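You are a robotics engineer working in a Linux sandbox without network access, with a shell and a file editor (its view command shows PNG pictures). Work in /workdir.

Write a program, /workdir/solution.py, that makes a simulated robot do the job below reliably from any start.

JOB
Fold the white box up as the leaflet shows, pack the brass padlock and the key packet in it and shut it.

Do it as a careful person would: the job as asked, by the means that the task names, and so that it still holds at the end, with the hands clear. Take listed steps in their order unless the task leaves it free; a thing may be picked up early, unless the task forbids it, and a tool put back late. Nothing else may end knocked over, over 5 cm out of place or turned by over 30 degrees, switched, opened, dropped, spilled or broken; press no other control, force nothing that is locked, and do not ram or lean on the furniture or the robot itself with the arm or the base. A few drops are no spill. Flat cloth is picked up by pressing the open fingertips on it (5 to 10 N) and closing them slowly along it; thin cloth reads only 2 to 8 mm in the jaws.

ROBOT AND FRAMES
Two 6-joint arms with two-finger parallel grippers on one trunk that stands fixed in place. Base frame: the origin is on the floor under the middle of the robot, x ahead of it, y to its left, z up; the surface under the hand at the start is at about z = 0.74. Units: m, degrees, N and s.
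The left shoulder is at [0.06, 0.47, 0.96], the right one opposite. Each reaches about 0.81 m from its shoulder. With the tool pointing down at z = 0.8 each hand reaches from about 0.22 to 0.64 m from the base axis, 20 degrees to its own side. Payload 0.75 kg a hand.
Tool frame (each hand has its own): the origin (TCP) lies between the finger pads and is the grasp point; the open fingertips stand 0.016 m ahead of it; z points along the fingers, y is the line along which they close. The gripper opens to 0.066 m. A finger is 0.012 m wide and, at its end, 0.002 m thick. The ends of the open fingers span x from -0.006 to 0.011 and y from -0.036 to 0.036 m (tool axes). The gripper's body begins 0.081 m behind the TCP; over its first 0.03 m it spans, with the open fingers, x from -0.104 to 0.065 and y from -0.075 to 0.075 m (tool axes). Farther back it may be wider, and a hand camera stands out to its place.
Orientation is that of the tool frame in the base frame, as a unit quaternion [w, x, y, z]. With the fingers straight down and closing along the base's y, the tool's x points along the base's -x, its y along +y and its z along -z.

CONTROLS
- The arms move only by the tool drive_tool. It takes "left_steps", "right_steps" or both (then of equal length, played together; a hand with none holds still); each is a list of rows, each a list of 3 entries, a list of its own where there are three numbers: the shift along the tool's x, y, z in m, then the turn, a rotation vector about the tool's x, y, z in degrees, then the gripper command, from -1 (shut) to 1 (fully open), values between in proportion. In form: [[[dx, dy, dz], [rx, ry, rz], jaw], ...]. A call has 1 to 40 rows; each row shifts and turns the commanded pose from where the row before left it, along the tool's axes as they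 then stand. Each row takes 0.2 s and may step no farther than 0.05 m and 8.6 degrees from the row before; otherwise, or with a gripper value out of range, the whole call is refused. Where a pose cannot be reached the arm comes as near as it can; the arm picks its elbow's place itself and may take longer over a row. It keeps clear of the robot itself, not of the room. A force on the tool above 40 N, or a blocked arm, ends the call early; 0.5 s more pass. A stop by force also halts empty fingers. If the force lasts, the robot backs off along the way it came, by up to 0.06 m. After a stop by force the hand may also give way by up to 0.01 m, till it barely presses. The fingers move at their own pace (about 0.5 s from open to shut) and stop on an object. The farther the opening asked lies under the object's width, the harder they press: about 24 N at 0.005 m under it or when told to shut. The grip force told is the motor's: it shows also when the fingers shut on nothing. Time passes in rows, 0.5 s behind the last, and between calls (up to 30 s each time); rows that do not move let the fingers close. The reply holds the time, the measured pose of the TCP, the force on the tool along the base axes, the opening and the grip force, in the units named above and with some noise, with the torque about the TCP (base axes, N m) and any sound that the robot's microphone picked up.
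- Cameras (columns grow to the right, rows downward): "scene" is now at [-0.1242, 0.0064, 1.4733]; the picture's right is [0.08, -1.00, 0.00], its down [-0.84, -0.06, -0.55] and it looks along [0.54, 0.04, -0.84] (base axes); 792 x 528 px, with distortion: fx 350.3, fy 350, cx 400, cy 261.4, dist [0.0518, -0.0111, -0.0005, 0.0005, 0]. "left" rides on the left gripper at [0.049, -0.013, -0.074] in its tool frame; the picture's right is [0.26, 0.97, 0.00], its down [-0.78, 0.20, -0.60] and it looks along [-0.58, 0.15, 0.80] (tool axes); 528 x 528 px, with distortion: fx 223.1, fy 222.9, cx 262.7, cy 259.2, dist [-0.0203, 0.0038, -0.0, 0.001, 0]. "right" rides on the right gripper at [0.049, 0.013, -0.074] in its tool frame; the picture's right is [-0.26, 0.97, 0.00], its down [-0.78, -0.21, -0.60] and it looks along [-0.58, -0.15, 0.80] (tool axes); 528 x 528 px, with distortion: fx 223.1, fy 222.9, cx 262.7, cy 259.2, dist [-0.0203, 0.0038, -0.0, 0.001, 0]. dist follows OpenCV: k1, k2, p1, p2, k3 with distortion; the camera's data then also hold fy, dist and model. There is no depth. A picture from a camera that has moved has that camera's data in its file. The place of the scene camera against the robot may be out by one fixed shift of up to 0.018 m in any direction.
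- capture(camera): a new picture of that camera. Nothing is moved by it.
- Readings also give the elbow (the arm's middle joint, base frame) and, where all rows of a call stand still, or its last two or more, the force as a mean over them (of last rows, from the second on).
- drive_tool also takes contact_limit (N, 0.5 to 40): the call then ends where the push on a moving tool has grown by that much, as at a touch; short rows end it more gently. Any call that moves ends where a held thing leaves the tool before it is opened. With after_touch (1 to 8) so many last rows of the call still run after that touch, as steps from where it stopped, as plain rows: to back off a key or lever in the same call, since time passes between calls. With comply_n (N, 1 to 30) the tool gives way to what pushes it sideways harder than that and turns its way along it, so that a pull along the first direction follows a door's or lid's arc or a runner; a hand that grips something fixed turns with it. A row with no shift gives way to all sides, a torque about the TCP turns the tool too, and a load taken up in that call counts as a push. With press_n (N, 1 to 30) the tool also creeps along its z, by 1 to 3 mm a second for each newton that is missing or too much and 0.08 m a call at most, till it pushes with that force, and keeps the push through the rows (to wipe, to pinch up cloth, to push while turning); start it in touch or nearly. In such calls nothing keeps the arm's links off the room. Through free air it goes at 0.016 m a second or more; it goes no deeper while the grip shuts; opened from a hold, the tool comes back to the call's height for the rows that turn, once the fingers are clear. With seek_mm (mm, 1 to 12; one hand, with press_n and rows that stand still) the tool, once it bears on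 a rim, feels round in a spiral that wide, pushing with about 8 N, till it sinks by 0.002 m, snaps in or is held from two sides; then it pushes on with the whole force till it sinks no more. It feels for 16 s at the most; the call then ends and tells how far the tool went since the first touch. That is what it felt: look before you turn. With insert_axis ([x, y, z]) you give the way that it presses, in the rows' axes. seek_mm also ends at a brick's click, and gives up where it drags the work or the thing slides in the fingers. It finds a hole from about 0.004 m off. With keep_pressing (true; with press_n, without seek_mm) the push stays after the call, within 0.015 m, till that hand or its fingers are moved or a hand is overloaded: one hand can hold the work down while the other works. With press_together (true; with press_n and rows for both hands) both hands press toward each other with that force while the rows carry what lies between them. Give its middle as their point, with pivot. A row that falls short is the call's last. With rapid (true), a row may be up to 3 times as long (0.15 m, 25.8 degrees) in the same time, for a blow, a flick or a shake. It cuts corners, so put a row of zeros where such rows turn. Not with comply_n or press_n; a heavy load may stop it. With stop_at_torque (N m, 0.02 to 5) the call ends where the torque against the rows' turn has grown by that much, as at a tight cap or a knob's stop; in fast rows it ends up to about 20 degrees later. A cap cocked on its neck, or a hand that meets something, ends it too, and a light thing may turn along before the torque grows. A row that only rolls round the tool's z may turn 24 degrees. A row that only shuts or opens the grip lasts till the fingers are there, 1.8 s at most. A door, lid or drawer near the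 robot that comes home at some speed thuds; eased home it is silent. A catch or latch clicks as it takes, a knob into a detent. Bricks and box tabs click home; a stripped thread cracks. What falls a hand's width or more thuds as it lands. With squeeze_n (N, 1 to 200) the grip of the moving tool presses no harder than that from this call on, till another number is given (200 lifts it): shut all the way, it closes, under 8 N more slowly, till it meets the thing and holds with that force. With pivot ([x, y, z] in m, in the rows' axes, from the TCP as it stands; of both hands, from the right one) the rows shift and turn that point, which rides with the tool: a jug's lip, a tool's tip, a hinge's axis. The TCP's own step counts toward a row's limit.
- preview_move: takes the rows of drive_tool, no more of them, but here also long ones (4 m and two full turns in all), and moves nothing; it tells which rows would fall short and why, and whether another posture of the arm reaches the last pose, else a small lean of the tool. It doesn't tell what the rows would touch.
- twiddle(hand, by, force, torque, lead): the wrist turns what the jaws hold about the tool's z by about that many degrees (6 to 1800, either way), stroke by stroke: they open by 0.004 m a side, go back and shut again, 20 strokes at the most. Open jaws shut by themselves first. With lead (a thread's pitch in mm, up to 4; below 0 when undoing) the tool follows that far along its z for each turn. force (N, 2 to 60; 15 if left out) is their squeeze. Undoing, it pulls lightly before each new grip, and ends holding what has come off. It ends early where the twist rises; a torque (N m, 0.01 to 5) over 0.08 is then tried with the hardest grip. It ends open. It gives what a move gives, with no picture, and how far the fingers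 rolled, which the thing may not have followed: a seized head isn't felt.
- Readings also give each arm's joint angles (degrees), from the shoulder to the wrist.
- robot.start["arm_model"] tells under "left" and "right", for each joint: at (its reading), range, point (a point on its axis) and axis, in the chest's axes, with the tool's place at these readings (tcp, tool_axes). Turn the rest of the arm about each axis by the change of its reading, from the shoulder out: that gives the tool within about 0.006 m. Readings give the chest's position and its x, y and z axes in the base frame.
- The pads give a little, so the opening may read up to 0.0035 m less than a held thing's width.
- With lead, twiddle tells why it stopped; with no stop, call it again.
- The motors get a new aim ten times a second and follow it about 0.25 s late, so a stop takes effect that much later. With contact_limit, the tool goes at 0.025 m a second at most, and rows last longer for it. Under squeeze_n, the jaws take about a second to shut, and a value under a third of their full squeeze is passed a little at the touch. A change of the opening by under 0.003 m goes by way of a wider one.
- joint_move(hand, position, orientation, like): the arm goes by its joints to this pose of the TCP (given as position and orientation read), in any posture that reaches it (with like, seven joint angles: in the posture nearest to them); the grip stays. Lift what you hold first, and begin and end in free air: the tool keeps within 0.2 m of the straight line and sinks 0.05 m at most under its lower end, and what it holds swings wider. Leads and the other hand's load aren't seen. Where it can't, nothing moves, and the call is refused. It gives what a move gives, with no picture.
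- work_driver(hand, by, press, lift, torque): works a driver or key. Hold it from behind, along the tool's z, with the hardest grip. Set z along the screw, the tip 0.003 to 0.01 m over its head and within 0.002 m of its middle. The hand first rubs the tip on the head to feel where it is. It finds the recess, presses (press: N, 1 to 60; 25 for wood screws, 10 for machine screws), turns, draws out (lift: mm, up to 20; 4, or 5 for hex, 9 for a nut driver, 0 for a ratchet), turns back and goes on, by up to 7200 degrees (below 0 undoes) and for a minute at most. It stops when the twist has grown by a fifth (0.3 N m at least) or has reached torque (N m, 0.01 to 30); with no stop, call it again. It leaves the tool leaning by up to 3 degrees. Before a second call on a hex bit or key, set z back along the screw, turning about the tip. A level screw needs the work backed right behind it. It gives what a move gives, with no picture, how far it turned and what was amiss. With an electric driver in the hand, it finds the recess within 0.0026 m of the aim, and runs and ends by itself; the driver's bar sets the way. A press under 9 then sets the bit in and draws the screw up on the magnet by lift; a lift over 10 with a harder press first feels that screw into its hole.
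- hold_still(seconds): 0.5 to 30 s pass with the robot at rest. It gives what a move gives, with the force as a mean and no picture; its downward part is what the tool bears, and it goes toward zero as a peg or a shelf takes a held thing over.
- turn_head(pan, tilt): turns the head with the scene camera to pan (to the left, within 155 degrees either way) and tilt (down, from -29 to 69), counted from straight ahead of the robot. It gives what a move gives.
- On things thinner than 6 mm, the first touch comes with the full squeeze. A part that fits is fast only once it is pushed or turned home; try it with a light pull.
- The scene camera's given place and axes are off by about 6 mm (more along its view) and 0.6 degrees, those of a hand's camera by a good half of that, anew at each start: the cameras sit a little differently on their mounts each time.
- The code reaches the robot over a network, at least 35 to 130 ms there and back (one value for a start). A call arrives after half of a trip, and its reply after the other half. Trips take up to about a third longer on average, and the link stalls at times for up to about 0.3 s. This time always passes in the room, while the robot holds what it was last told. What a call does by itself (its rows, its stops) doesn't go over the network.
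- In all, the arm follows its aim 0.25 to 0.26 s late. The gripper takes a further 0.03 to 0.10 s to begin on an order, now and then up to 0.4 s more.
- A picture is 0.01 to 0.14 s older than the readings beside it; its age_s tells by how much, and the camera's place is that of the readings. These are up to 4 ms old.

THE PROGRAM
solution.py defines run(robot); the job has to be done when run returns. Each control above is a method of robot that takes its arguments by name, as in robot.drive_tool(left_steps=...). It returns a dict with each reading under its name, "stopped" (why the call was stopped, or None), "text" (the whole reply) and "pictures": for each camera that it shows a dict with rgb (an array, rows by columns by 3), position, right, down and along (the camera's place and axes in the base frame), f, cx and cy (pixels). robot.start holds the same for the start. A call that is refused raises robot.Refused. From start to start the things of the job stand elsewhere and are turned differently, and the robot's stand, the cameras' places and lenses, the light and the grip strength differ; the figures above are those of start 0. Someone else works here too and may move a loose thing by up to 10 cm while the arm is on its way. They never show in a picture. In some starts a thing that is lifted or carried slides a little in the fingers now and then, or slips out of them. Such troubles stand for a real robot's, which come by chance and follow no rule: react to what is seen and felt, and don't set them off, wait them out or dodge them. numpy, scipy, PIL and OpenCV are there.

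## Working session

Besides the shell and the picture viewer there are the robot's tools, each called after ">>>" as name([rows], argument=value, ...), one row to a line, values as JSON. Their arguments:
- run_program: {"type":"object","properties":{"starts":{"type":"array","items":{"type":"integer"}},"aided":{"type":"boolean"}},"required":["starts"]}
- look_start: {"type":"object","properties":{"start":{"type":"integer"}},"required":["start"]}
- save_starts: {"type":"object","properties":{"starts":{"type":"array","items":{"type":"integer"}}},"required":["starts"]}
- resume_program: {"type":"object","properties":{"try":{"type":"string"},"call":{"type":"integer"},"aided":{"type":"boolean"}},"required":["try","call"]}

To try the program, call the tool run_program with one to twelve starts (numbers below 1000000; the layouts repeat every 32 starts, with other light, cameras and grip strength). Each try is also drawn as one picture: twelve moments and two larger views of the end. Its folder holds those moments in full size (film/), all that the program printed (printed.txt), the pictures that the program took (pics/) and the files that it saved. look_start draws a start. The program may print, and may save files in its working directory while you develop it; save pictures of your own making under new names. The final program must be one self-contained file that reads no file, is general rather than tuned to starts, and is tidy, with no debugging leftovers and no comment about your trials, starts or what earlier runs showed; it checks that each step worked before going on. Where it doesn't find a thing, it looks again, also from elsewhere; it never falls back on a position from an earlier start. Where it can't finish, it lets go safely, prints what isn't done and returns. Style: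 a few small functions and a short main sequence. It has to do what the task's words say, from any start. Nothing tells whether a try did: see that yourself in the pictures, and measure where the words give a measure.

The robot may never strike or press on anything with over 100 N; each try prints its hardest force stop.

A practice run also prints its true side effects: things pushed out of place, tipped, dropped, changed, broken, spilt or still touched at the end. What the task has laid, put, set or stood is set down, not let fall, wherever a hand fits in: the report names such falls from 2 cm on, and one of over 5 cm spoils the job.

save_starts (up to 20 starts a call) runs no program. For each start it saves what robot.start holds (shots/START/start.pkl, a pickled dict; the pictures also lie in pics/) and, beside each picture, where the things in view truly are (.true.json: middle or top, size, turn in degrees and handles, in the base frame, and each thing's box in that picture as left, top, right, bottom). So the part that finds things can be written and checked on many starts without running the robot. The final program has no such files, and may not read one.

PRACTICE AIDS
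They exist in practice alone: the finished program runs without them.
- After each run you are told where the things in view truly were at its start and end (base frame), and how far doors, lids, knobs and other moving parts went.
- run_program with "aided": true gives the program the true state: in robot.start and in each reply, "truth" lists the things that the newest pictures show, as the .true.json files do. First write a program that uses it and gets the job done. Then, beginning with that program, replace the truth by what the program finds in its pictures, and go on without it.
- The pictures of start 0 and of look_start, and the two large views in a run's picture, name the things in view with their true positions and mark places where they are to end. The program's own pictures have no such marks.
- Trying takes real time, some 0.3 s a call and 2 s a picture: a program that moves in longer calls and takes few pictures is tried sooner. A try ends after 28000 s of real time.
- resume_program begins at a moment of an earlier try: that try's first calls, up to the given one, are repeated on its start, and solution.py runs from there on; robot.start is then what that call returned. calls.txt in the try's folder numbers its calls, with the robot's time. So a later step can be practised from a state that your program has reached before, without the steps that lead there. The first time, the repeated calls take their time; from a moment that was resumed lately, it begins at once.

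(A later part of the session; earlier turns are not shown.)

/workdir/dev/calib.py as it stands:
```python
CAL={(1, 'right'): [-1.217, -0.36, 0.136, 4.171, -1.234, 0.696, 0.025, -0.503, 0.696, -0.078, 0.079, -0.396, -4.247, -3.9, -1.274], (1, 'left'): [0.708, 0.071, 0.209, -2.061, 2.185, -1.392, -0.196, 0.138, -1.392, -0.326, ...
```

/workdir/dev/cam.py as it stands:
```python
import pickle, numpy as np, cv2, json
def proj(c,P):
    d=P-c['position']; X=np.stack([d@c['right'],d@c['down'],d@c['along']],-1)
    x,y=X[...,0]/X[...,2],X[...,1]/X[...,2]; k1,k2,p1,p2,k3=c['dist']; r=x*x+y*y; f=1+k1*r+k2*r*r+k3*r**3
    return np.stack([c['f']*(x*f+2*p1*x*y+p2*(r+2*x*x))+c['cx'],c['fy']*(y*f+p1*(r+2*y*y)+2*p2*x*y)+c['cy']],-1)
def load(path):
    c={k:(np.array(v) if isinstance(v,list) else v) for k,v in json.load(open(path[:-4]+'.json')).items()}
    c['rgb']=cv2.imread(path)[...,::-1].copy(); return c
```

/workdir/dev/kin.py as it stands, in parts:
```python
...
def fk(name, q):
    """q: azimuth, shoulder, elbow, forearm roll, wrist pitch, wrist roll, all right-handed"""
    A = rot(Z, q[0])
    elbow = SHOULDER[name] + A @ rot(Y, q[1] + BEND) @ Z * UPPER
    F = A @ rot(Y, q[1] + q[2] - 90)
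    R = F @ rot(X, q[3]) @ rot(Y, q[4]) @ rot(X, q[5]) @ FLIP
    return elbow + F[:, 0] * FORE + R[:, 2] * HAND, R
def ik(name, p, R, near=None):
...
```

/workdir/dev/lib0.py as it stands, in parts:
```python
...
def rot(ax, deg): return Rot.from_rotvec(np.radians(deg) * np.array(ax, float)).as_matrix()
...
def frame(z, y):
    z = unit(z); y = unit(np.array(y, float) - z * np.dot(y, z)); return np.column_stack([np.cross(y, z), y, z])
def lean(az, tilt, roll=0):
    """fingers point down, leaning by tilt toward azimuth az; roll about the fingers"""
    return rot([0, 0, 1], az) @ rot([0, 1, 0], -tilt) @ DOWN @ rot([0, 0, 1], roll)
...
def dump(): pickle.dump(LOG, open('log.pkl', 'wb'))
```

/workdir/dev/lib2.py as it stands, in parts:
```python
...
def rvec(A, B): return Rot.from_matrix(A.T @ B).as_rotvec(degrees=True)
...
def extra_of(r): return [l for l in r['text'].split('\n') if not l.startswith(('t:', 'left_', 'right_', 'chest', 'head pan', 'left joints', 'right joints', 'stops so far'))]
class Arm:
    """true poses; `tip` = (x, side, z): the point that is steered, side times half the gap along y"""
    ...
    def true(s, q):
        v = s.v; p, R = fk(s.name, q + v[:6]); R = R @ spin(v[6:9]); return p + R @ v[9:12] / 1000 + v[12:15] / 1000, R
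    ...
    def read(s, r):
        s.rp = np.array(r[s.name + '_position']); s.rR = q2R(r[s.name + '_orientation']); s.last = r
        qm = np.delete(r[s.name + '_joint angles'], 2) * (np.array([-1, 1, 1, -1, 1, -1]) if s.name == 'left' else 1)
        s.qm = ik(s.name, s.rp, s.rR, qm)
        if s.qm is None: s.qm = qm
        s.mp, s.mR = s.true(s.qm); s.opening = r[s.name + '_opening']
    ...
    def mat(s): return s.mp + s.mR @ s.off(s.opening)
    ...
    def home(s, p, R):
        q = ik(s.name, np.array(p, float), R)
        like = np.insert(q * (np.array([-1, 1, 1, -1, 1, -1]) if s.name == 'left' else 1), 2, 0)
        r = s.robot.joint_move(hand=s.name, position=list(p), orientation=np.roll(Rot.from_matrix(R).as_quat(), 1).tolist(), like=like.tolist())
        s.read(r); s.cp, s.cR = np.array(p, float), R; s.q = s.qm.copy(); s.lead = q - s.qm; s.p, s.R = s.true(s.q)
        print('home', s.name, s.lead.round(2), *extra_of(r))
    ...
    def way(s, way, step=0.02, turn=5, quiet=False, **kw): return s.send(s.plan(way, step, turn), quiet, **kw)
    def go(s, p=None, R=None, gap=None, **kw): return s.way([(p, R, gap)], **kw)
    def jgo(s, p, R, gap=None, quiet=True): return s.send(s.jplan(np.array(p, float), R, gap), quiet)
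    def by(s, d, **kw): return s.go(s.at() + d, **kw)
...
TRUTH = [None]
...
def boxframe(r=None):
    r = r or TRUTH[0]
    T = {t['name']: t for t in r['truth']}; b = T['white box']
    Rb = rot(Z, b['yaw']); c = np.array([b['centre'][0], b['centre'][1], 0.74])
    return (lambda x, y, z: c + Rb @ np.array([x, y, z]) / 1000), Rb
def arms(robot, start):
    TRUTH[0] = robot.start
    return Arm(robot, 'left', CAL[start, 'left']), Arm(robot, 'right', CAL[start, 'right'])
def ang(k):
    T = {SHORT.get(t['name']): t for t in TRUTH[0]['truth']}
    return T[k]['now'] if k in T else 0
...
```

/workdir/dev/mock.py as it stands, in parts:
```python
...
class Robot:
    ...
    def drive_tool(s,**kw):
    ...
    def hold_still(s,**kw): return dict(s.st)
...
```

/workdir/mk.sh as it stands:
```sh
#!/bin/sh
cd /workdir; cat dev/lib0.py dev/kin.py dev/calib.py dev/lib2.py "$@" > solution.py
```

>>> run_program(starts=[23], aided=true)

```text
start 23: the program ran to its end; ended at 124 s after 40 calls; force stops 0; side effects: none; picture: runs/027_start23/film.png
truly, at the start (base frame, m): white box middle [0.424, -0.049, 0.741], turned -173.0 degrees; brass padlock middle [0.382, 0.335, 0.748], turned -17.0 degrees; white box inside top [0.424, -0.051, 0.743], turned -173.0 degrees; key packet middle [0.422, 0.204, 0.748], turned -35.0 degrees; white box right side middle [0.312, -0.062, 0.741], turned to -0.0 degrees (shut 90.0, open 0.0); white box right front ear middle [0.3, 0.034, 0.741], turned to -0.0 degrees (shut 90.0, open 0.0); white box right back ear middle [0.323, -0.159, 0.741], turned to 0.0 degrees (shut 90.0, open 0.0); white box front wall middle [0.413, 0.048, 0.741], turned to -0.0 degrees (shut 90.0, open 0.0); white box back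 wall middle [0.436, -0.147, 0.741], turned to -0.0 degrees (shut 90.0, open 0.0); white box wall top middle [0.409, 0.078, 0.741], turned to -0.0 degrees (shut 90.0, open 0.0); white box inner wall middle [0.406, 0.107, 0.741], turned to -0.0 degrees (shut 90.0, open 0.0); white box left side middle [0.536, -0.036, 0.741], turned to -0.0 degrees (shut 90.0, open 0.0); white box right lid wing middle [0.345, -0.254, 0.741], turned to 0.0 degrees (shut 90.0, open 0.0); white box left front ear middle [0.525, 0.061, 0.741], turned to -0.0 degrees (shut 90.0, open 0.0); white box lid middle [0.446, -0.239, 0.741], turned to -0.0 degrees (shut 90.0, open 0.0); white box left back ear middle [0.548, -0.133, 0.741], turned to 0.0 degrees (shut 90.0, open 0.0)
truly, at the end (base frame, m): white box middle [0.433, -0.048, 0.742], turned -173.0 degrees; brass padlock middle [0.382, 0.335, 0.748], turned -17.0 degrees; white box inside top [0.433, -0.049, 0.743], turned -173.0 degrees; key packet middle [0.422, 0.204, 0.748], turned -35.0 degrees; white box lid flap middle [0.463, -0.313, 0.762], turned to 65.5 degrees (shut 90.0, open 0.0); white box lid middle [0.454, -0.238, 0.742], turned to 0.0 degrees (shut 90.0, open 0.0); white box right lid wing middle [0.353, -0.252, 0.742], turned to 0.2 degrees (shut 90.0, open 0.0); white box left lid wing middle [0.556, -0.229, 0.742], turned to 0.2 degrees (shut 90.0, open 0.0); white box back wall middle [0.444, -0.145, 0.742], turned to -0.0 degrees (shut 90.0, open 0.0); white box right back ear middle [0.331, -0.157, 0.742], turned to -0.0 degrees (shut 90.0, open 0.0); white box left back ear middle [0.556, -0.132, 0.742], turned to -0.0 degrees (shut 90.0, open 0.0); lever key middle [0.365, 0.627, 0.781], turned -90.0 degrees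; white box right side middle [0.32, -0.06, 0.742], turned to 0.0 degrees (shut 90.0, open 0.0); white box left side middle [0.545, -0.035, 0.742], turned to 0.0 degrees (shut 90.0, open 0.0); cover screw middle [0.363, 0.657, 0.765], turned 90.0 degrees; leaflet middle [0.711, -0.072, 0.873], turned -95.0 degrees
truly, parts that move: white box right side turns from 90 (shut) to 0 (open) degrees: -0 at the start, -0 to -0 on the way, 0 at the end; white box right front ear turns from 90 (shut) to 0 (open) degrees: -0 at the start, -0 to -0 on the way, -0 at the end; white box right back ear turns from 90 (shut) to 0 (open) degrees: 0 at the start, 0 to 0 on the way, -0 at the end; white box front wall turns from 90 (shut) to 0 (open) degrees: -0 at the start, -0 to -0 on the way, -0 at the end; white box back wall turns from 90 (shut) to 0 (open) degrees: -0 at the start, -0 to -0 on the way, -0 at the end; white box wall top turns from 90 (shut) to 0 (open) degrees: -0 at the start, -0 to -0 on the way, -0 at the end; white box inner wall turns from 90 (shut) to 0 (open) degrees: -0 at the start, -0 to -0 on the way, -0 at the end; white box left side turns from 90 (shut) to 0 (open) degrees: -0 at the start, -0 to -0 on the way, 0 at the end
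me right [-0.25 -0.79 -0.07  0.1   0.07 -0.16]
 t10 tilt -2.4 Az 743.4 gap 66.0 grip 0.0 Fz 33 flap 0.0 Ay 243.8
pinch t11 tilt -2.3 Az 742.9 gap 62.8 grip 6.3 Fz 30 flap 0.1 Ay 244.0
 t13 tilt 8.2 Az 743.2 gap 51.1 grip 0.0 Fz 23 flap 0.9 Ay 243.5
 t15 tilt 18.2 Az 743.4 gap 39.2 grip 0.0 Fz 21 flap 0.9 Ay 243.7
 t17 tilt 28.8 Az 743.4 gap 26.2 grip 0.1 Fz 19 flap 0.9 Ay 244.3
 t19 tilt 37.2 Az 743.8 gap 13.4 grip 0.1 Fz 18 flap 0.9 Ay 243.9
open t20 tilt 36.4 Az 743.5 gap 63.9 grip 0.1 Fz 12 flap 0.9 Ay 243.6
back t22 tilt -2.3 Az 743.2 gap 66.2 grip 0.1 Fz 14 flap 0.9 Ay 243.7
wait t33 tilt -2.4 Az 743.3 gap 66.2 grip 0.1 Fz 13 flap 0.9 Ay 243.7
pinch t35 tilt -2.5 Az 743.2 gap 59.8 grip 6.2 Fz 18 flap 0.9 Ay 245.2
 t37 tilt 8.1 Az 743.2 gap 57.2 grip 5.7 Fz 22 flap 14.6 Ay 245.3
 t38 tilt 18.4 Az 743.6 gap 55.7 grip 7.0 Fz 21 flap 28.1 Ay 245.5
 t40 tilt 28.7 Az 743.5 gap 53.8 grip 6.4 Fz 22 flap 41.4 Ay 245.5
 t42 tilt 37.1 Az 743.8 gap 51.6 grip 6.4 Fz 21 flap 51.4 Ay 245.9
wait t62 tilt 37.8 Az 743.9 gap 46.6 grip 6.5 Fz 19 flap 46.9 Ay 253.5
open t64 tilt 37.2 Az 743.8 gap 63.2 grip 0.0 Fz 11 flap 25.2 Ay 252.3
back t66 tilt -2.2 Az 743.2 gap 65.1 grip 0.1 Fz 14 flap 25.2 Ay 252.8
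wait t77 tilt -2.3 Az 743.3 gap 66.0 grip 0.1 Fz 12 flap 25.1 Ay 252.9
pinch t79 tilt -2.6 Az 743.2 gap 43.9 grip 3.0 Fz 19 flap 25.3 Ay 253.0
 t81 tilt 8.4 Az 743.2 gap 42.7 grip 6.7 Fz 22 flap 38.6 Ay 252.8
 t83 tilt 18.8 Az 743.2 gap 41.3 grip 6.6 Fz 21 flap 50.7 Ay 252.9
 t84 tilt 29.0 Az 743.8 gap 39.8 grip 6.5 Fz 22 flap 62.6 Ay 253.7
 t86 tilt 37.4 Az 743.8 gap 37.9 grip 6.9 Fz 21 flap 72.0 Ay 254.3
open t88 tilt 36.9 Az 743.6 gap 63.3 grip 0.0 Fz 10 flap 34.4 Ay 254.0
back t90 tilt -2.1 Az 743.2 gap 64.6 grip 0.1 Fz 15 flap 34.4 Ay 253.8
wait t100 tilt -2.2 Az 743.3 gap 65.9 grip 0.0 Fz 14 flap 34.3 Ay 253.6
pinch t102 tilt -2.7 Az 743.2 gap 39.0 grip 0.6 Fz 21 flap 34.6 Ay 253.3
 t104 tilt 8.0 Az 743.2 gap 27.5 grip 0.0 Fz 20 flap 64.0 Ay 253.4
 t106 tilt 18.5 Az 743.3 gap 15.9 grip 0.2 Fz 17 flap 90.0 Ay 253.0
 t107 tilt 28.7 Az 743.5 gap 4.7 grip 2.1 Fz 17 flap 116.7 Ay 253.6
 t109 tilt 37.7 Az 743.7 gap 2.4 grip 9.0 Fz 20 flap 126.8 Ay 255.3
open t110 tilt 36.7 Az 743.7 gap 62.3 grip 0.0 Fz 11 flap 65.6 Ay 255.1
back t112 tilt -2.3 Az 743.1 gap 64.7 grip 0.1 Fz 13 flap 65.5 Ay 255.4
wait t123 tilt -2.4 Az 743.6 gap 66.1 grip 0.8 Fz 12 flap 65.5 Ay 255.1
r [ 454 -290  796] err [ -7.3  -4.4 -10.2] F[ 3  0 -6] g65.7 box [0.433, -0.048, 0.742] -173.0 t0 flap=65.5
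```

```bash
cd /workdir; tail -8 runs/027_start23/calls.txt | cut -c1-150
cat > dev/e12.py <<'EOF'
def run(robot):
    L, R = arms(robot, 23)
    R.by([0, 0, 0.06], quiet=True)
    R.home([0.42, -0.33, 0.9], lean(0, 0))
    B, Rb = boxframe()
    out = Rb[:, 1]; ax = np.cross(out, Z)
    R.side = 1; R.tip = np.array([0.004, 0, 0.0163])
    R0 = frame(-Z, -out)
    T = lambda a: rot(ax, a) @ R0
    tilt = lambda: np.degrees(np.arcsin(-R.mR[2, 1]))
    def show(t=''): print(t, 't%.0f tilt %.1f Az %.1f gap %.1f grip %.1f Fz %d flap %.1f' % (R.last['t'], tilt(), R.mat()[2] * 1000, R.opening * 1000, R.last['right_finger_force'], R.last['right_contact_force'][2], ang('flap')))
    def wait(t):
        TRUTH[0] = r = robot.hold_still(seconds=t); R.read(r)
    A = B(0, 253, -2)
    R.jgo(B(0, 250, 70), T(0), 0.066)
    R.go(B(0, 253, 8), step=0.01, quiet=True)
    R.go(A, step=0.004, quiet=True); show()
    for hold in (0, 0, 0, 1, 1, 3):
        R.bite = 0.004
        R.way([(A, T(10), 0.01), (A, T(38), 0.003)], turn=2, quiet=True, squeeze_n=15)
        for i in range(hold): wait(30)
        show('held %d' % hold)
        R.bite = 0
        R.way([(A, T(10), 0.01), (A, T(0), 0.05)], turn=3, quiet=True); show('back')
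    R.by([0, 0, 0.06])
EOF
./mk.sh dev/e12.py
```

```text
33 104.1 s drive_tool
34 105.7 s drive_tool
35 107.4 s drive_tool
36 108.8 s drive_tool
37 110.2 s drive_tool
38 112.5 s drive_tool
39 123.1 s hold_still
40 124.3 s drive_tool
```

>>> resume_program(try="027_start23", call=40, aided=true)

```text
start 23: the program ran to its end; ended at 331 s after 23 calls; force stops 2, the hardest at 40 N; side effects: none; picture: runs/028_start23/film.png
truly, at the start (base frame, m): white box middle [0.424, -0.049, 0.741], turned -173.0 degrees; brass padlock middle [0.382, 0.335, 0.748], turned -17.0 degrees; white box inside top [0.424, -0.051, 0.743], turned -173.0 degrees; key packet middle [0.422, 0.204, 0.748], turned -35.0 degrees; white box right side middle [0.312, -0.062, 0.741], turned to -0.0 degrees (shut 90.0, open 0.0); white box right front ear middle [0.3, 0.034, 0.741], turned to -0.0 degrees (shut 90.0, open 0.0); white box right back ear middle [0.323, -0.159, 0.741], turned to 0.0 degrees (shut 90.0, open 0.0); white box front wall middle [0.413, 0.048, 0.741], turned to -0.0 degrees (shut 90.0, open 0.0); white box back wall middle [0.436, -0.147, 0.741], turned to -0.0 degrees (shut 90.0, open 0.0); white box wall top middle [0.409, 0.078, 0.741], turned to -0.0 degrees (shut 90.0, open 0.0); white box inner wall middle [0.406, 0.107, 0.741], turned to -0.0 degrees (shut 90.0, open 0.0); white box left side middle [0.536, -0.036, 0.741], turned to -0.0 degrees (shut 90.0, open 0.0); white box right lid wing middle [0.345, -0.254, 0.741], turned to 0.0 degrees (shut 90.0, open 0.0); white box left front ear middle [0.525, 0.061, 0.741], turned to -0.0 degrees (shut 90.0, open 0.0); white box lid middle [0.446, -0.239, 0.741], turned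 to -0.0 degrees (shut 90.0, open 0.0); white box left back ear middle [0.548, -0.133, 0.741], turned to 0.0 degrees (shut 90.0, open 0.0)
truly, at the end (base frame, m): white box middle [0.443, -0.02, 0.742], turned -175.0 degrees; brass padlock middle [0.382, 0.335, 0.748], turned -17.0 degrees; white box inside top [0.443, -0.022, 0.743], turned -175.0 degrees; key packet middle [0.421, 0.207, 0.748], turned -35.0 degrees; white box lid flap middle [0.468, -0.299, 0.746], turned to 11.7 degrees (shut 90.0, open 0.0); white box lid middle [0.46, -0.211, 0.742], turned to -0.1 degrees (shut 90.0, open 0.0); white box right lid wing middle [0.359, -0.223, 0.742], turned to 0.3 degrees (shut 90.0, open 0.0); white box left lid wing middle [0.562, -0.205, 0.742], turned to 0.2 degrees (shut 90.0, open 0.0); white box back wall middle [0.452, -0.118, 0.742], turned to 0.0 degrees (shut 90.0, open 0.0); white box right back ear middle [0.339, -0.128, 0.742], turned to -0.0 degrees (shut 90.0, open 0.0); white box left back ear middle [0.564, -0.107, 0.742], turned to -0.0 degrees (shut 90.0, open 0.0); lever key middle [0.365, 0.627, 0.781], turned -90.0 degrees; white box right side middle [0.33, -0.031, 0.742], turned to -0.0 degrees (shut 90.0, open 0.0); white box left side middle [0.556, -0.01, 0.742], turned to 0.0 degrees (shut 90.0, open 0.0); cover screw middle [0.363, 0.657, 0.765], turned 90.0 degrees; leaflet middle [0.711, -0.072, 0.873], turned -95.0 degrees
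truly, parts that move: white box right side turns from 90 (shut) to 0 (open) degrees: -0 at the start, -0 to -0 on the way, -0 at the end; white box right front ear turns from 90 (shut) to 0 (open) degrees: -0 at the start, -0 to -0 on the way, -0 at the end; white box right back ear turns from 90 (shut) to 0 (open) degrees: 0 at the start, -0.1 to 0 on the way, -0 at the end; white box front wall turns from 90 (shut) to 0 (open) degrees: -0 at the start, -0 to -0 on the way, -0 at the end; white box back wall turns from 90 (shut) to 0 (open) degrees: -0 at the start, -0.3 to -0 on the way, 0 at the end; white box wall top turns from 90 (shut) to 0 (open) degrees: -0 at the start, -0 to -0 on the way, -0 at the end; white box inner wall turns from 90 (shut) to 0 (open) degrees: -0 at the start, -0 to -0 on the way, -0 at the end; white box left side turns from 90 (shut) to 0 (open) degrees: -0 at the start, -0 to -0 on the way, 0 at the end
home right [ 0.13 -1.7   0.28 -0.21 -0.36  0.34]
 t130 tilt 0.3 Az 743.1 gap 65.1 grip 0.1 Fz 30 flap 33.0
r [ 465 -297  738] err [ 7.7 -3.3  6.9] F[8 3 1] g40.6 box [0.442, -0.041, 0.742] -173.0 t0 rw=0.4 flap=32.9 stopped in row 15 (right hand): the force on the tool passed its limit at 40 N (the readings are from after the stop); the commanded pose is now the measured one
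held 0 t133 tilt 27.1 Az 744.9 gap 40.6 grip 2.9 Fz 1 flap 32.9
back t137 tilt -1.1 Az 743.3 gap 50.5 grip 1.1 Fz 1 flap 1.2
held 0 t141 tilt 38.1 Az 744.2 gap 0.0 grip 0.0 Fz 11 flap 0.8
back t144 tilt -0.8 Az 743.2 gap 50.0 grip 1.0 Fz 1 flap 0.6
held 0 t149 tilt 38.4 Az 743.8 gap 0.1 grip 0.0 Fz 13 flap 0.6
back t152 tilt -0.9 Az 743.1 gap 50.6 grip 1.3 Fz 2 flap 0.6
held 1 t188 tilt 38.6 Az 743.7 gap 0.0 grip 0.1 Fz 11 flap 0.6
back t191 tilt -0.8 Az 743.4 gap 50.6 grip 1.2 Fz 2 flap 0.6
held 1 t226 tilt 38.8 Az 743.1 gap 0.4 grip 16.8 Fz 12 flap 0.6
back t230 tilt -0.8 Az 743.3 gap 50.3 grip 0.8 Fz 2 flap 0.5
held 3 t326 tilt 38.8 Az 743.0 gap 0.1 grip 17.0 Fz 12 flap 0.6
back t329 tilt -0.8 Az 743.3 gap 50.4 grip 0.4 Fz 2 flap 0.5
r [ 465 -297  798] err [-6.5  1.9 -5.2] F[ 0 -1 -6] g50.3 box [0.443, -0.02, 0.742] -175.0 t0 flap=11.7
```

```bash
cd /workdir; cat runs/028_start23/calls.txt | sed -n 38,50p; ls runs/028_start23/film; python3 - <<'EOF'
import cv2,glob,numpy as np
fs=sorted(glob.glob('runs/028_start23/film/*.png'))[:4]
ims=[cv2.resize(cv2.imread(f),None,fx=0.6,fy=0.6) for f in fs]
print(ims[0].shape)
cv2.imwrite('tmp/a.png',np.vstack([np.hstack(ims[:2]),np.hstack(ims[2:])]))
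EOF
```

```text
38 111.1 s drive_tool
39 121.7 s hold_still
40 122.9 s drive_tool
41 124.1 s drive_tool
42 125.2 s joint_move
43 126.5 s drive_tool
44 128.6 s drive_tool
45 129.9 s drive_tool
46 133.4 s drive_tool
47 136.6 s drive_tool
48 141.0 s drive_tool
49 144.5 s drive_tool
50 148.9 s drive_tool
00_0s.png
01_13s.png
02_33s.png
03_62s.png
04_82s.png
05_99s.png
06_122s.png
07_137s.png
08_152s.png
09_226s.png
10_295s.png
11_331s.png
(240, 384, 3)
```

View /workdir/tmp/a.png

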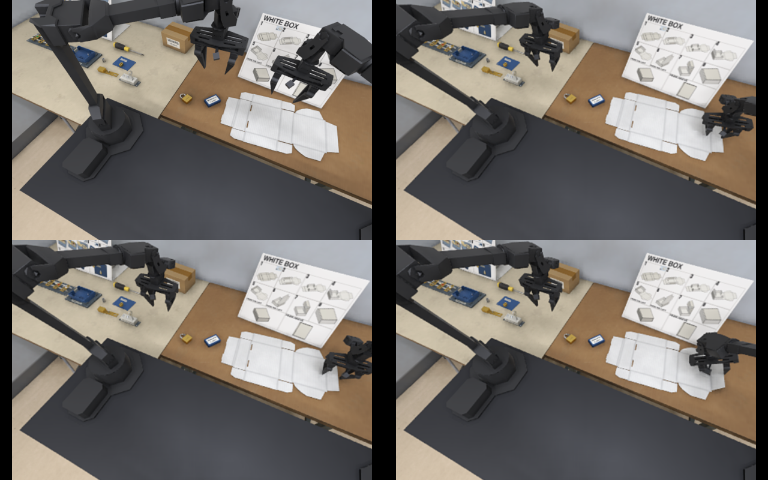

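```bash
cd /workdir; python3 - <<'EOF'
import cv2,glob,numpy as np
fs=[sorted(glob.glob('runs/028_start23/film/*.png'))[i] for i in (5,6,7)]+sorted(glob.glob('runs/027_start23/film/*.png'))[-3:]
print(fs)
ims=[cv2.resize(cv2.imread(f)[130:300,420:640],None,fx=1.6,fy=1.6,interpolation=cv2.INTER_CUBIC) for f in fs]
cv2.imwrite('tmp/a.png',np.vstack([np.hstack(ims[:3]),np.hstack(ims[3:])]))
EOF
ls -la --time-style=full-iso runs/027_start23 runs/028_start23 | grep -E "solution|film.png|printed"
```

```text
['runs/028_start23/film/05_99s.png', 'runs/028_start23/film/06_122s.png', 'runs/028_start23/film/07_137s.png', 'runs/027_start23/film/09_100s.png', 'runs/027_start23/film/10_123s.png', 'runs/027_start23/film/11_124s.png']
-rw-r--r--  1 agent agent 1309655 1970-01-01 00:00:00.000000000 +0000 film.png
-rw-r--r--  1 agent agent    2550 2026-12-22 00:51:59.210115627 +0000 printed.txt
-rw-r--r--  1 agent agent   13190 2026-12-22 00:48:01.755922751 +0000 solution.py
-rw-r--r--  1 agent agent 1306957 1970-01-01 00:00:00.000000000 +0000 film.png
-rw-r--r--  1 agent agent    1229 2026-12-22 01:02:48.854544261 +0000 printed.txt
-rw-r--r--  1 agent agent   13004 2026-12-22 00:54:20.609079176 +0000 solution.py
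```

View /workdir/tmp/a.png

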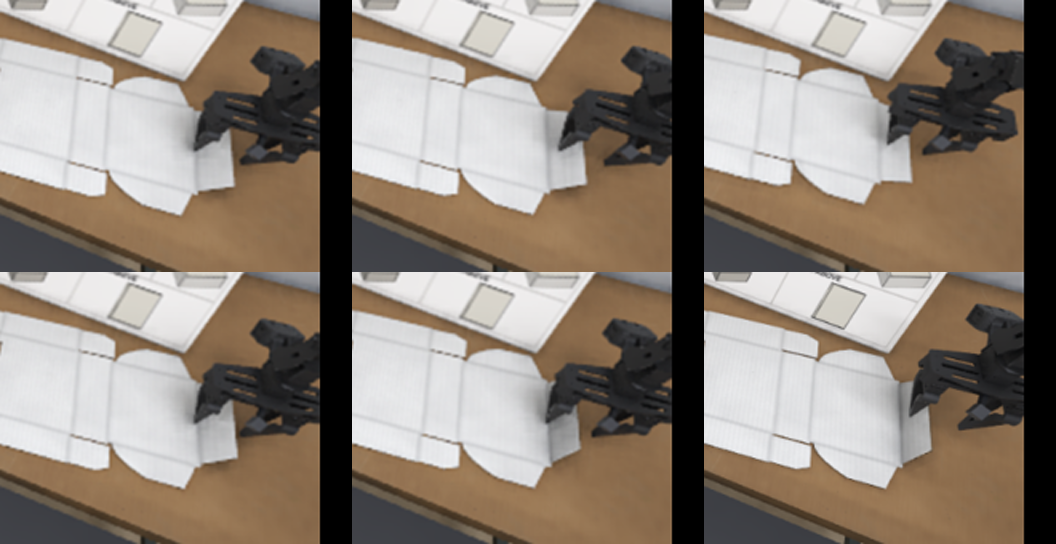

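```bash
cd /workdir; for d in runs/*; do a=$(stat -c %Y $d/solution.py); b=$(stat -c %Y $d/printed.txt); echo $d $(date -u -d @$a +%H:%M:%S) $((b-a)) $(tail -1 $d/calls.txt) $(ls $d/pics/*.png | wc -l); done
```

```text
runs/003_start3 0 3
runs/004_start0 23:13:48 34 22 21.1 s capture 14
runs/005_start22 23:21:12 68 59 58.1 s capture 20
runs/006_start22 23:24:20 101 122 104.9 s capture 10
runs/007_start22 23:27:41 73 36 40.1 s capture 13
runs/008_start1 23:30:04 54 30 39.1 s capture 11
runs/009_start1 23:31:48 2 74 11.9 s preview_move 3
runs/010_start7 23:33:08 78 30 39.5 s capture 11
runs/011_start7 23:36:16 78 27 39.2 s capture 7
runs/012_start7 23:39:16 190 64 95.3 s drive_tool 7
runs/013_start1 23:50:05 1 138 260.1 s drive_tool 48
runs/013_start23 23:50:05 2 138 265.7 s drive_tool 48
runs/013_start27 23:50:05 1 137 248.1 s drive_tool 48
runs/014_start23 00:04:26 8 2 3.2 s capture 4
runs/015_start23 00:05:27 7 2 3.2 s capture 4
runs/016_start23 00:06:37 92 52 56.4 s capture 6
runs/017_start23 00:10:26 65 33 45.1 s capture 5
runs/018_start23 00:14:07 51 26 23.6 s drive_tool 14
runs/019_start23 00:16:19 93 33 49.9 s drive_tool 8
runs/020_start1 00:24:52 149 58 139.8 s drive_tool 7
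runs/021_start1 00:28:11 52 20 33.1 s capture 5
runs/022_start1 00:29:51 180 87 155.9 s drive_tool 4
runs/023_start23 00:34:28 104 68 115.5 s drive_tool 4
runs/024_start23 00:38:54 72 27 43.0 s drive_tool 4
runs/025_start23 00:42:22 56 26 37.9 s drive_tool 4
runs/026_start23 00:44:17 37 19 29.2 s drive_tool 4
runs/027_start23 00:48:01 238 40 124.3 s drive_tool 4
runs/028_start23 00:54:20 508 63 330.5 s drive_tool 0stat: cannot statx 'runs/003_start3/solution.py': No such file or directory
stat: cannot statx 'runs/003_start3/printed.txt': No such file or directory
date: invalid date ‘@’
tail: cannot open 'runs/003_start3/calls.txt' for reading: No such file or directory
ls: cannot access 'runs/028_start23/pics/*.png': No such file or directory
```

```bash
cd /workdir
python3 - <<'EOF'
import json,pickle,numpy as np
for s in range(32):
    T={}
    for c in('scene','left','right'):
        for t in json.load(open(f'shots/{s}/pics/000_{c}.true.json'))['things']: T[t['name']]=t
    b=T.get('white box'); st=pickle.load(open(f'shots/{s}/start.pkl','rb'))
    f=lambda n:(' '.join('%4d'%(v*1000) for v in T[n]['centre'][:2])+' %4d'%T[n]['yaw']) if n in T else '      -       '
    print('%2d'%s,f('white box'),'|',f('brass padlock'),'|',f('key packet'),'|',f('leaflet'),'|',st['head pan, tilt'])
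EOF
cat tmp/top2.py
```

```text
 0  467  -76 -168 |  394  212  123 |  564  228  -92 |       -        | [4.4, 56.9]
 1  422  -65  173 |  492  198   16 |  410  216    3 |       -        | [-10.2, 48.1]
 2  469 -122  175 |  291  162   54 |  442  141 -158 |       -        | [1.9, 44.2]
 3  465 -177  -12 |  383  188 -121 |  607  177 -143 |       -        | [14.1, 44.4]
 4  337 -123 -155 |  278  110  -80 |  445  174  123 |       -        | [7.3, 48.0]
 5  430  -57 -170 |  313  152 -141 |  601  171 -150 |       -        | [24.5, 61.2]
 6  529 -231  167 |  580  158   39 |  455   67  135 |       -        | [-5.4, 55.3]
 7  469  -47  177 |  374  214   19 |  435  319 -106 |       -        | [10.1, 45.4]
 8  342   22 -151 |  309  299  152 |  438  278  -91 |       -        | [19.2, 60.9]
 9  353 -215  170 |  381  167 -126 |  548   90  110 |       -        | [10.1, 59.6]
10  364 -126  -17 |  559  128 -108 |  355  209   56 |       -        | [-3.0, 56.3]
11  397 -213  168 |  373  113   64 |  581   35   41 |       -        | [-5.3, 55.4]
12  375 -117 -167 |  319  121   57 |  486  171  111 |       -        | [-9.9, 50.8]
13  446  -94 -162 |  490  254   92 |  520  178 -105 |       -        | [5.3, 57.5]
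14  384 -144 -174 |  534   99 -127 |  630  191  154 |       -        | [-12.8, 51.9]
15  327  -49 -172 |  300  333  161 |  367  225   26 |       -        | [6.6, 65.5]
16  379  -54  176 |  349  253  178 |  455  240 -109 |       -        | [2.0, 53.3]
17  418 -183  177 |  689  159  -19 |  468  240   75 |       -        | [-9.0, 49.4]
18  413  -80  154 |  347  101 -130 |  605  136 -129 |       -        | [4.3, 45.7]
19  340 -151 -173 |  532   80    4 |  400  183  118 |       -        | [14.3, 61.3]
20  399   23  164 |  590  288 -133 |  344  291  -25 |       -        | [7.5, 53.2]
21  421 -107  168 |  319  169  -52 |  490  233  107 |       -        | [2.6, 61.9]
22  371  -63  179 |  292  151  163 |  486  163  175 |       -        | [19.5, 45.0]
23  424  -49 -173 |  382  335  -17 |  422  204  -35 |       -        | [25.3, 57.5]
24  402 -167 -166 |  406   44 -169 |  564   34  105 |       -        | [-1.3, 48.2]
25  483 -154  171 |  364  105 -178 |  477  213  158 |       -        | [8.8, 43.8]
26  427  -89  155 |  387  133  107 |  560  283 -144 |       -        | [8.7, 61.2]
27  407  -38 -168 |  440  208  -31 |  602  157  -13 |       -        | [18.9, 55.5]
28  458 -101  145 |  375  150  142 |  563  188 -142 |       -        | [15.0, 63.0]
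29  309  -32  171 |  276  332   -2 |  492  326  -65 |       -        | [18.0, 51.7]
30  362 -201  152 |  320  165   98 |  404  125   76 |       -        | [0.1, 63.3]
31  387    4  163 |  308  218  -47 |  538  212 -152 |       -        | [5.8, 42.8]
import sys; sys.path.insert(0,'dev')
from cam import *
ims=[]
for s in map(int,sys.argv[1:]):
    d=pickle.load(open(f'shots/{s}/start.pkl','rb')); c=d['pictures']['scene']
    xs=np.arange(0.85,0.1,-0.002); ys=np.arange(0.5,-0.75,-0.002)
    P=np.stack(list(np.meshgrid(xs,ys,indexing='ij'))+[np.full((len(xs),len(ys)),0.74)],-1)
    uv=proj(c,P).astype(np.float32)
    im=cv2.remap(c['rgb'][...,::-1].copy(),uv[...,0],uv[...,1],cv2.INTER_LINEAR)
    for x in np.arange(0.2,0.81,0.1): cv2.line(im,(0,int((0.85-x)/0.002)),(999,int((0.85-x)/0.002)),(255,200,0),1); cv2.putText(im,'%.1f'%x,(2,int((0.85-x)/0.002)),0,0.4,(0,255,255))
    for y in np.arange(-0.7,0.5,0.1): cv2.line(im,(int((0.5-y)/0.002),0),(int((0.5-y)/0.002),999),(255,200,0),1); cv2.putText(im,'%.1f'%y,(int((0.5-y)/0.002),370),0,0.4,(0,255,255))
    cv2.putText(im,str(s),(25,20),0,0.7,(0,255,255),2); ims.append(im)
while len(ims)%2: ims.append(ims[0]*0)
cv2.imwrite('tmp/a.png',np.vstack([np.hstack(ims[i:i+2]) for i in range(0,len(ims),2)]))
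```

```bash
cd /workdir; cat > tmp/kp.py <<'EOF'
for f in ('lib0','kin'): exec(open(f'dev/{f}.py').read())
import glob
def jac(name,q):
    p,R=fk(name,q); J=np.zeros((6,6))
    for i in range(6):
        p2,R2=fk(name,q+np.eye(6)[i]*1e-3); J[:3,i]=(p2-p)/np.radians(1e-3); J[3:,i]=Rot.from_matrix(R2@R.T).as_rotvec()/np.radians(1e-3)
    return J
D=[]
for f in sorted(glob.glob('runs/02[0-6]*/log.pkl'))+sorted(glob.glob('runs/01[6-9]*/log.pkl')):
    for e in pickle.load(open(f,'rb')):
        if 'arm' not in e or e['stop']: continue
        n=e['arm']; st=e['state']; w=np.r_[st[n+'_contact_force'],st[n+'_torque']]
        D.append(np.r_[jac(n,e['qm']).T@w, e['q']+e['lead']-e['qm'], np.linalg.norm(w[:3]),int(f[5:8])])
D=np.array(D); print(D.shape)
import itertools
for run in (24,25,26,23,22):
  E=D[D[:,13]==run]
  if len(E)<8: continue
  o=[]
  for i in range(6):
    a=np.polyfit(E[:,6+i],-E[:,i],1); o.append('%.2f %+.2f (%.2f,sd %.2f)'%(a[0],a[1],np.std(np.polyval(a,E[:,6+i])+E[:,i]),E[:,i].std()))
  print(run,len(E),' | '.join(o))
E=D[D[:,13]==26]; print(E[:,:13].round(2))
EOF
python3 tmp/kp.py
```

```text
(106, 14)
24 27 0.91 -0.24 (0.47,sd 0.85) | 1.98 +0.31 (1.73,sd 2.72) | 2.11 -1.66 (2.45,sd 3.03) | 0.07 -0.26 (0.37,sd 0.37) | 1.59 +0.30 (1.63,sd 1.80) | -0.03 +0.02 (0.08,sd 0.08)
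25 26 1.37 +0.10 (0.39,sd 0.91) | 3.74 +1.30 (1.92,sd 4.01) | 4.21 -0.07 (1.32,sd 2.39) | 0.29 +0.39 (0.29,sd 0.31) | 1.43 -0.64 (1.36,sd 1.62) | 0.15 -0.07 (0.07,sd 0.12)
26 16 1.12 +0.17 (0.36,sd 0.55) | 3.35 +4.02 (1.60,sd 3.73) | 3.69 +0.78 (0.94,sd 1.69) | 0.97 +0.08 (0.21,sd 0.39) | -0.01 -2.61 (1.22,sd 1.22) | 0.20 -0.05 (0.08,sd 0.11)
23 37 0.48 +0.05 (0.52,sd 0.54) | 2.36 +1.00 (2.52,sd 3.29) | 4.28 +1.58 (1.82,sd 3.85) | 0.05 -0.11 (0.42,sd 0.42) | 0.79 +0.21 (1.94,sd 1.99) | 0.03 +0.00 (0.08,sd 0.08)
[[ -0.06   0.36   3.15   0.02   2.14  -0.01   0.07  -0.05  -1.    -0.16  -0.21   0.34   9.85]
 [ -0.24  -4.81  -1.32   0.1    0.91  -0.06   0.04   0.23   0.12   0.05  -0.61   0.04  13.38]
 [ -0.38 -11.53  -1.7    0.18   2.82  -0.34   0.02   1.86  -0.07   0.08  -1.07   0.98  34.97]
 [ -0.08 -11.1   -3.39  -0.67   1.76   0.08  -0.16   1.33   0.34   0.6   -1.22  -0.13  29.96]
 [ -0.91  -9.98  -0.04  -0.64   3.29   0.04   0.9    1.75  -0.47   0.34  -0.48  -0.    34.  ]
 [ -1.1   -8.56   1.11   0.37   3.29   0.07   1.     1.67  -0.35  -0.64  -0.52   0.33  32.18]
 [ -1.13  -8.68   0.97   0.17   3.29   0.04   0.8    1.67  -0.36  -0.15  -0.47  -0.08  32.15]
 [ -0.83  -8.11   1.87   0.25   3.71  -0.08   0.89   1.58  -0.17  -0.36  -0.74   0.17  32.85]
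 [ -0.91  -9.48  -0.7    0.11   2.79  -0.02   0.75   1.58  -0.25  -0.16  -0.58   0.06  30.11]
 [ -1.3   -9.04   0.72   0.31   3.45   0.1    0.82   1.71  -0.49  -0.37  -0.19   0.41  32.4 ]
 [ -1.09  -9.23  -0.06   0.12   3.22   0.03   0.76   1.44   0.01  -0.42  -0.77   0.5   30.69]
 [ -1.47  -8.43   1.06   0.02   3.91   0.06   0.62   1.48  -0.18  -0.15  -0.58   0.38  31.2 ]
 [ -1.24  -8.5    0.27  -0.13   3.65   0.08   0.34   1.41  -0.24   0.34  -0.58  -0.06  28.94]
 [ -0.82  -9.2   -1.81  -0.72   3.02   0.08   0.34   1.22  -0.06   0.24  -0.71   0.06  25.56]
 [  0.46  -6.48  -2.8   -0.73   1.04  -0.08   0.15  -0.17   0.76   0.42  -1.5    0.9   15.25]
 [  0.     2.54   1.05   0.37  -0.67  -0.04   0.2   -2.01  -0.53  -0.14   0.     0.09   6.41]]
```

```bash
cd /workdir; cat > tmp/kp2.py <<'EOF'
exec(open('tmp/kp.py').read().split('D=[]')[0])
for s in (1,23,27):
    log=pickle.load(open(f'runs/013_start{s}/log.pkl','rb')); print(len(log),{tuple(e) for e in log})
print(open('dev/e5.py').read()); print(open('dev/lib1.py').read()[-2500:])
EOF
python3 tmp/kp2.py
```

```text
45 {('cam', 'pic', 'state', 'truth'), ('cam', 'pic', 'state', 'truth', 'lead')}
45 {('cam', 'pic', 'state', 'truth'), ('cam', 'pic', 'state', 'truth', 'lead')}
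45 {('cam', 'pic', 'state', 'truth'), ('cam', 'pic', 'state', 'truth', 'lead')}
def run(robot):
    L, R = Arm(robot, 'left'), Arm(robot, 'right')
    c, Rb = boxframe(robot.start)
    rng = np.random.default_rng(1)
    L.go([0.33, 0.4, 0.98], lean(0, 0), 0.066, quiet=True)
    R.go([0.33, -0.4, 0.98], lean(0, 0), 0.066, quiet=True)
    R.snap('scene')
    for A, s in ((R, 1), (L, -1)):
        n = 0
        while n < 22:
            az = s * rng.uniform(0, 120); tilt = rng.uniform(-5, 45); roll = rng.uniform(-90, 90)
            Rt = lean(az, tilt, roll)
            p = c + [rng.uniform(-0.07, 0.05), rng.uniform(-0.12, 0.12), 0] - Rt[:, 2] * rng.uniform(0.07, 0.16)
            if p[0] < 0.33: continue
            q = ik(A.name, p - Rt @ A.tip, Rt)
            if q is None or q[2] < 35 or q[4] < 20 or q[4] > 115 or abs(q[3]) > 100 or abs(q[5]) > 130: continue
            qs = [A.q + (q - A.q) * t for t in np.linspace(0, 1, 9)[1:]]
            A.way([(fk(A.name, u)[0] + fk(A.name, u)[1] @ A.tip, fk(A.name, u)[1]) for u in qs], quiet=True)
            A.go(quiet=True); A.snap(); LOG[-1]['lead'] = A.lead.copy(); n += 1
        q = ik(A.name, np.array([0.33, -0.4 * s, 0.98]), lean(0, 0))
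        qs = [A.q + (q - A.q) * t for t in np.linspace(0, 1, 9)[1:]]
        A.way([(fk(A.name, u)[0] + fk(A.name, u)[1] @ A.tip, fk(A.name, u)[1]) for u in qs], quiet=True)
    dump()

        s.mp = np.array(r[s.name + '_position']); s.mR = q2R(r[s.name + '_orientation']); s.last = r
        s.qm = np.delete(r[s.name + '_joint angles'], 2) * (np.array([-1, 1, 1, -1, 1, -1]) if s.name == 'left' else 1)
    def at(s): return s.p + s.R @ s.tip
    def mat(s): return s.mp + s.mR @ s.tip
    def plan(s, way, step=0.02, turn=5):
        rows = []
        for w in way:
            t1 = np.array(w[0], float) if w[0] is not None else s.at(); R1 = w[1] if len(w) > 1 and w[1] is not None else s.R
            if len(w) > 2 and w[2] is not None: s.jaw = w[2] / 0.033 - 1
            t0, R0 = s.at(), s.R; rv = rvec(R0, R1)
            n = int(max(1, np.ceil(np.linalg.norm(t1 - t0) / step), np.ceil(np.linalg.norm(rv) / turn)))
            for i in range(1, n + 1):
                s.R = R0 @ Rot.from_rotvec(rv * i / n, degrees=True).as_matrix(); s.p = t0 + (t1 - t0) * i / n - s.R @ s.tip
                q = ik(s.name, s.p, s.R, s.q)
                assert q is not None, ('unreachable', s.name, s.p)
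                dq = q - s.q; s.q = q
                s.lead = np.clip(s.lead + 8 * np.clip(dq, -1, 1), -PLAY, PLAY)
                cp, cR = fk(s.name, q + s.lead)
                rows.append([(s.cR.T @ (cp - s.cp)).tolist(), rvec(s.cR, cR).tolist(), s.jaw])
                s.cp, s.cR = cp, cR
        return rows
    def way(s, way, step=0.02, quiet=False, **kw):
        rows = s.plan(way, step)
        for i in range(0, len(rows), 40):
            r = s.robot.drive_tool(**{s.name + '_steps': rows[i:i + 40]}, **kw)
        s.read(r)
        extra = [l for l in r['text'].split('\n') if not l.startswith(('t:', 'left_', 'right_', 'chest', 'head pan', 'left joints', 'right joints'))]
        if not quiet or extra:
            print(s.name[0], (s.at() * 1000).round().astype(int), 'err', ((s.mat() - s.at()) * 1000).round(1), np.round(r[s.name + '_contact_force']).astype(int), tru(r), *extra)
        return r
    def go(s, p=None, R=None, gap=None, **kw): return s.way([(p, R, gap)], **kw)
    def by(s, d, **kw): return s.go(s.at() + d, **kw)
    def snap(s, cam=None):
        r = s.robot.capture(camera=cam or s.name)
        LOG.append(dict(cam=cam or s.name, pic=r['pictures'][cam or s.name], state={k: v for k, v in s.last.items() if k != 'pictures'}, truth=r.get('truth')))
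        return r
def boxframe(r):
    T = {t['name']: t for t in r['truth']}; b = T['white box']
    Rb = rot(Z, b['yaw']); c = np.array([b['centre'][0], b['centre'][1], 0.74])
    return c, Rb
```

```bash
cd /workdir; cat > dev/e13.py <<'EOF'
def run(robot):
    L, R = Arm(robot, 'left', np.zeros(15)), Arm(robot, 'right', np.zeros(15))
    out = []
    def cmd(qs, n, tag):
        plans = {}
        for A, q in qs.items():
            rows = []
            for t in np.linspace(0, 1, n + 1)[1:]:
                cp, cR = fk(A.name, A.qc + (q - A.qc) * t)
                rows.append([(A.cR.T @ (cp - A.cp)).tolist(), rvec(A.cR, cR).tolist(), -1]); A.cp, A.cR = cp, cR
            plans[A.name + '_steps'] = rows; A.qc = q.copy()
        r = robot.drive_tool(**plans)
        if extra_of(r): print(extra_of(r))
        for A in qs: A.read(r); out.append((tag, A.name, A.qc.copy(), A.qm.copy(), np.r_[r[A.name + '_contact_force'], r[A.name + '_torque']]))
    for A, s in ((L, 1), (R, -1)):
        A.home([0.33, 0.4 * s, 0.95], lean(0, 0)); A.qc = ik(A.name, A.cp, A.cR)
    for x, y, tl in ((0.36, 0.3, 0), (0.45, 0.15, 0), (0.45, 0.08, 35)):
        q0 = {A: ik(A.name, np.array([x, y * s, 0.85]), lean(-45 * s, tl, 20)) for A, s in ((L, 1), (R, -1))}
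        cmd(q0, 10, 'go')
        for d in (2, 0, -2, -1.5, -1, 0, 2):
            cmd({A: q + d for A, q in q0.items()}, 2, 'd%g' % d)
        cmd({A: q + d for A, q in q0.items()}, 15, 'wait')
    cmd({L: ik('left', np.array([0.33, 0.4, 0.95]), lean(0, 0)), R: ik('right', np.array([0.4, -0.3, 0.85]), lean(0, 0))}, 12, 'go')
    for x, y, tl in ((0.42, -0.3, 0), (0.45, -0.12, 0), (0.45, -0.05, 35)):
        T = lean(45, tl, 20)
        P = lambda z: {R: ik('right', np.array([x, y, z]) - T @ [0.004, 0, 0.0163], T)}
        cmd(P(0.79), 8, 'go')
        for z in (0.755, 0.748, 0.744, 0.740, 0.736, 0.736, 0.742, 0.748, 0.756, 0.79):
            cmd(P(z), 4, 'z%.3f' % z)
    pickle.dump(out, open('log.pkl', 'wb'))
EOF
./mk.sh dev/e13.py; python3 dev/mock.py 23
```

```text
ok rows 404
left [-47. -11.  74.  -2.  16. -15.] [-15.  39. 123.   2.  70.  37.]
right [ 15. -11.  69. -11.   8.   0.] [ 48.  51. 123.   2.  70.  33.]
```

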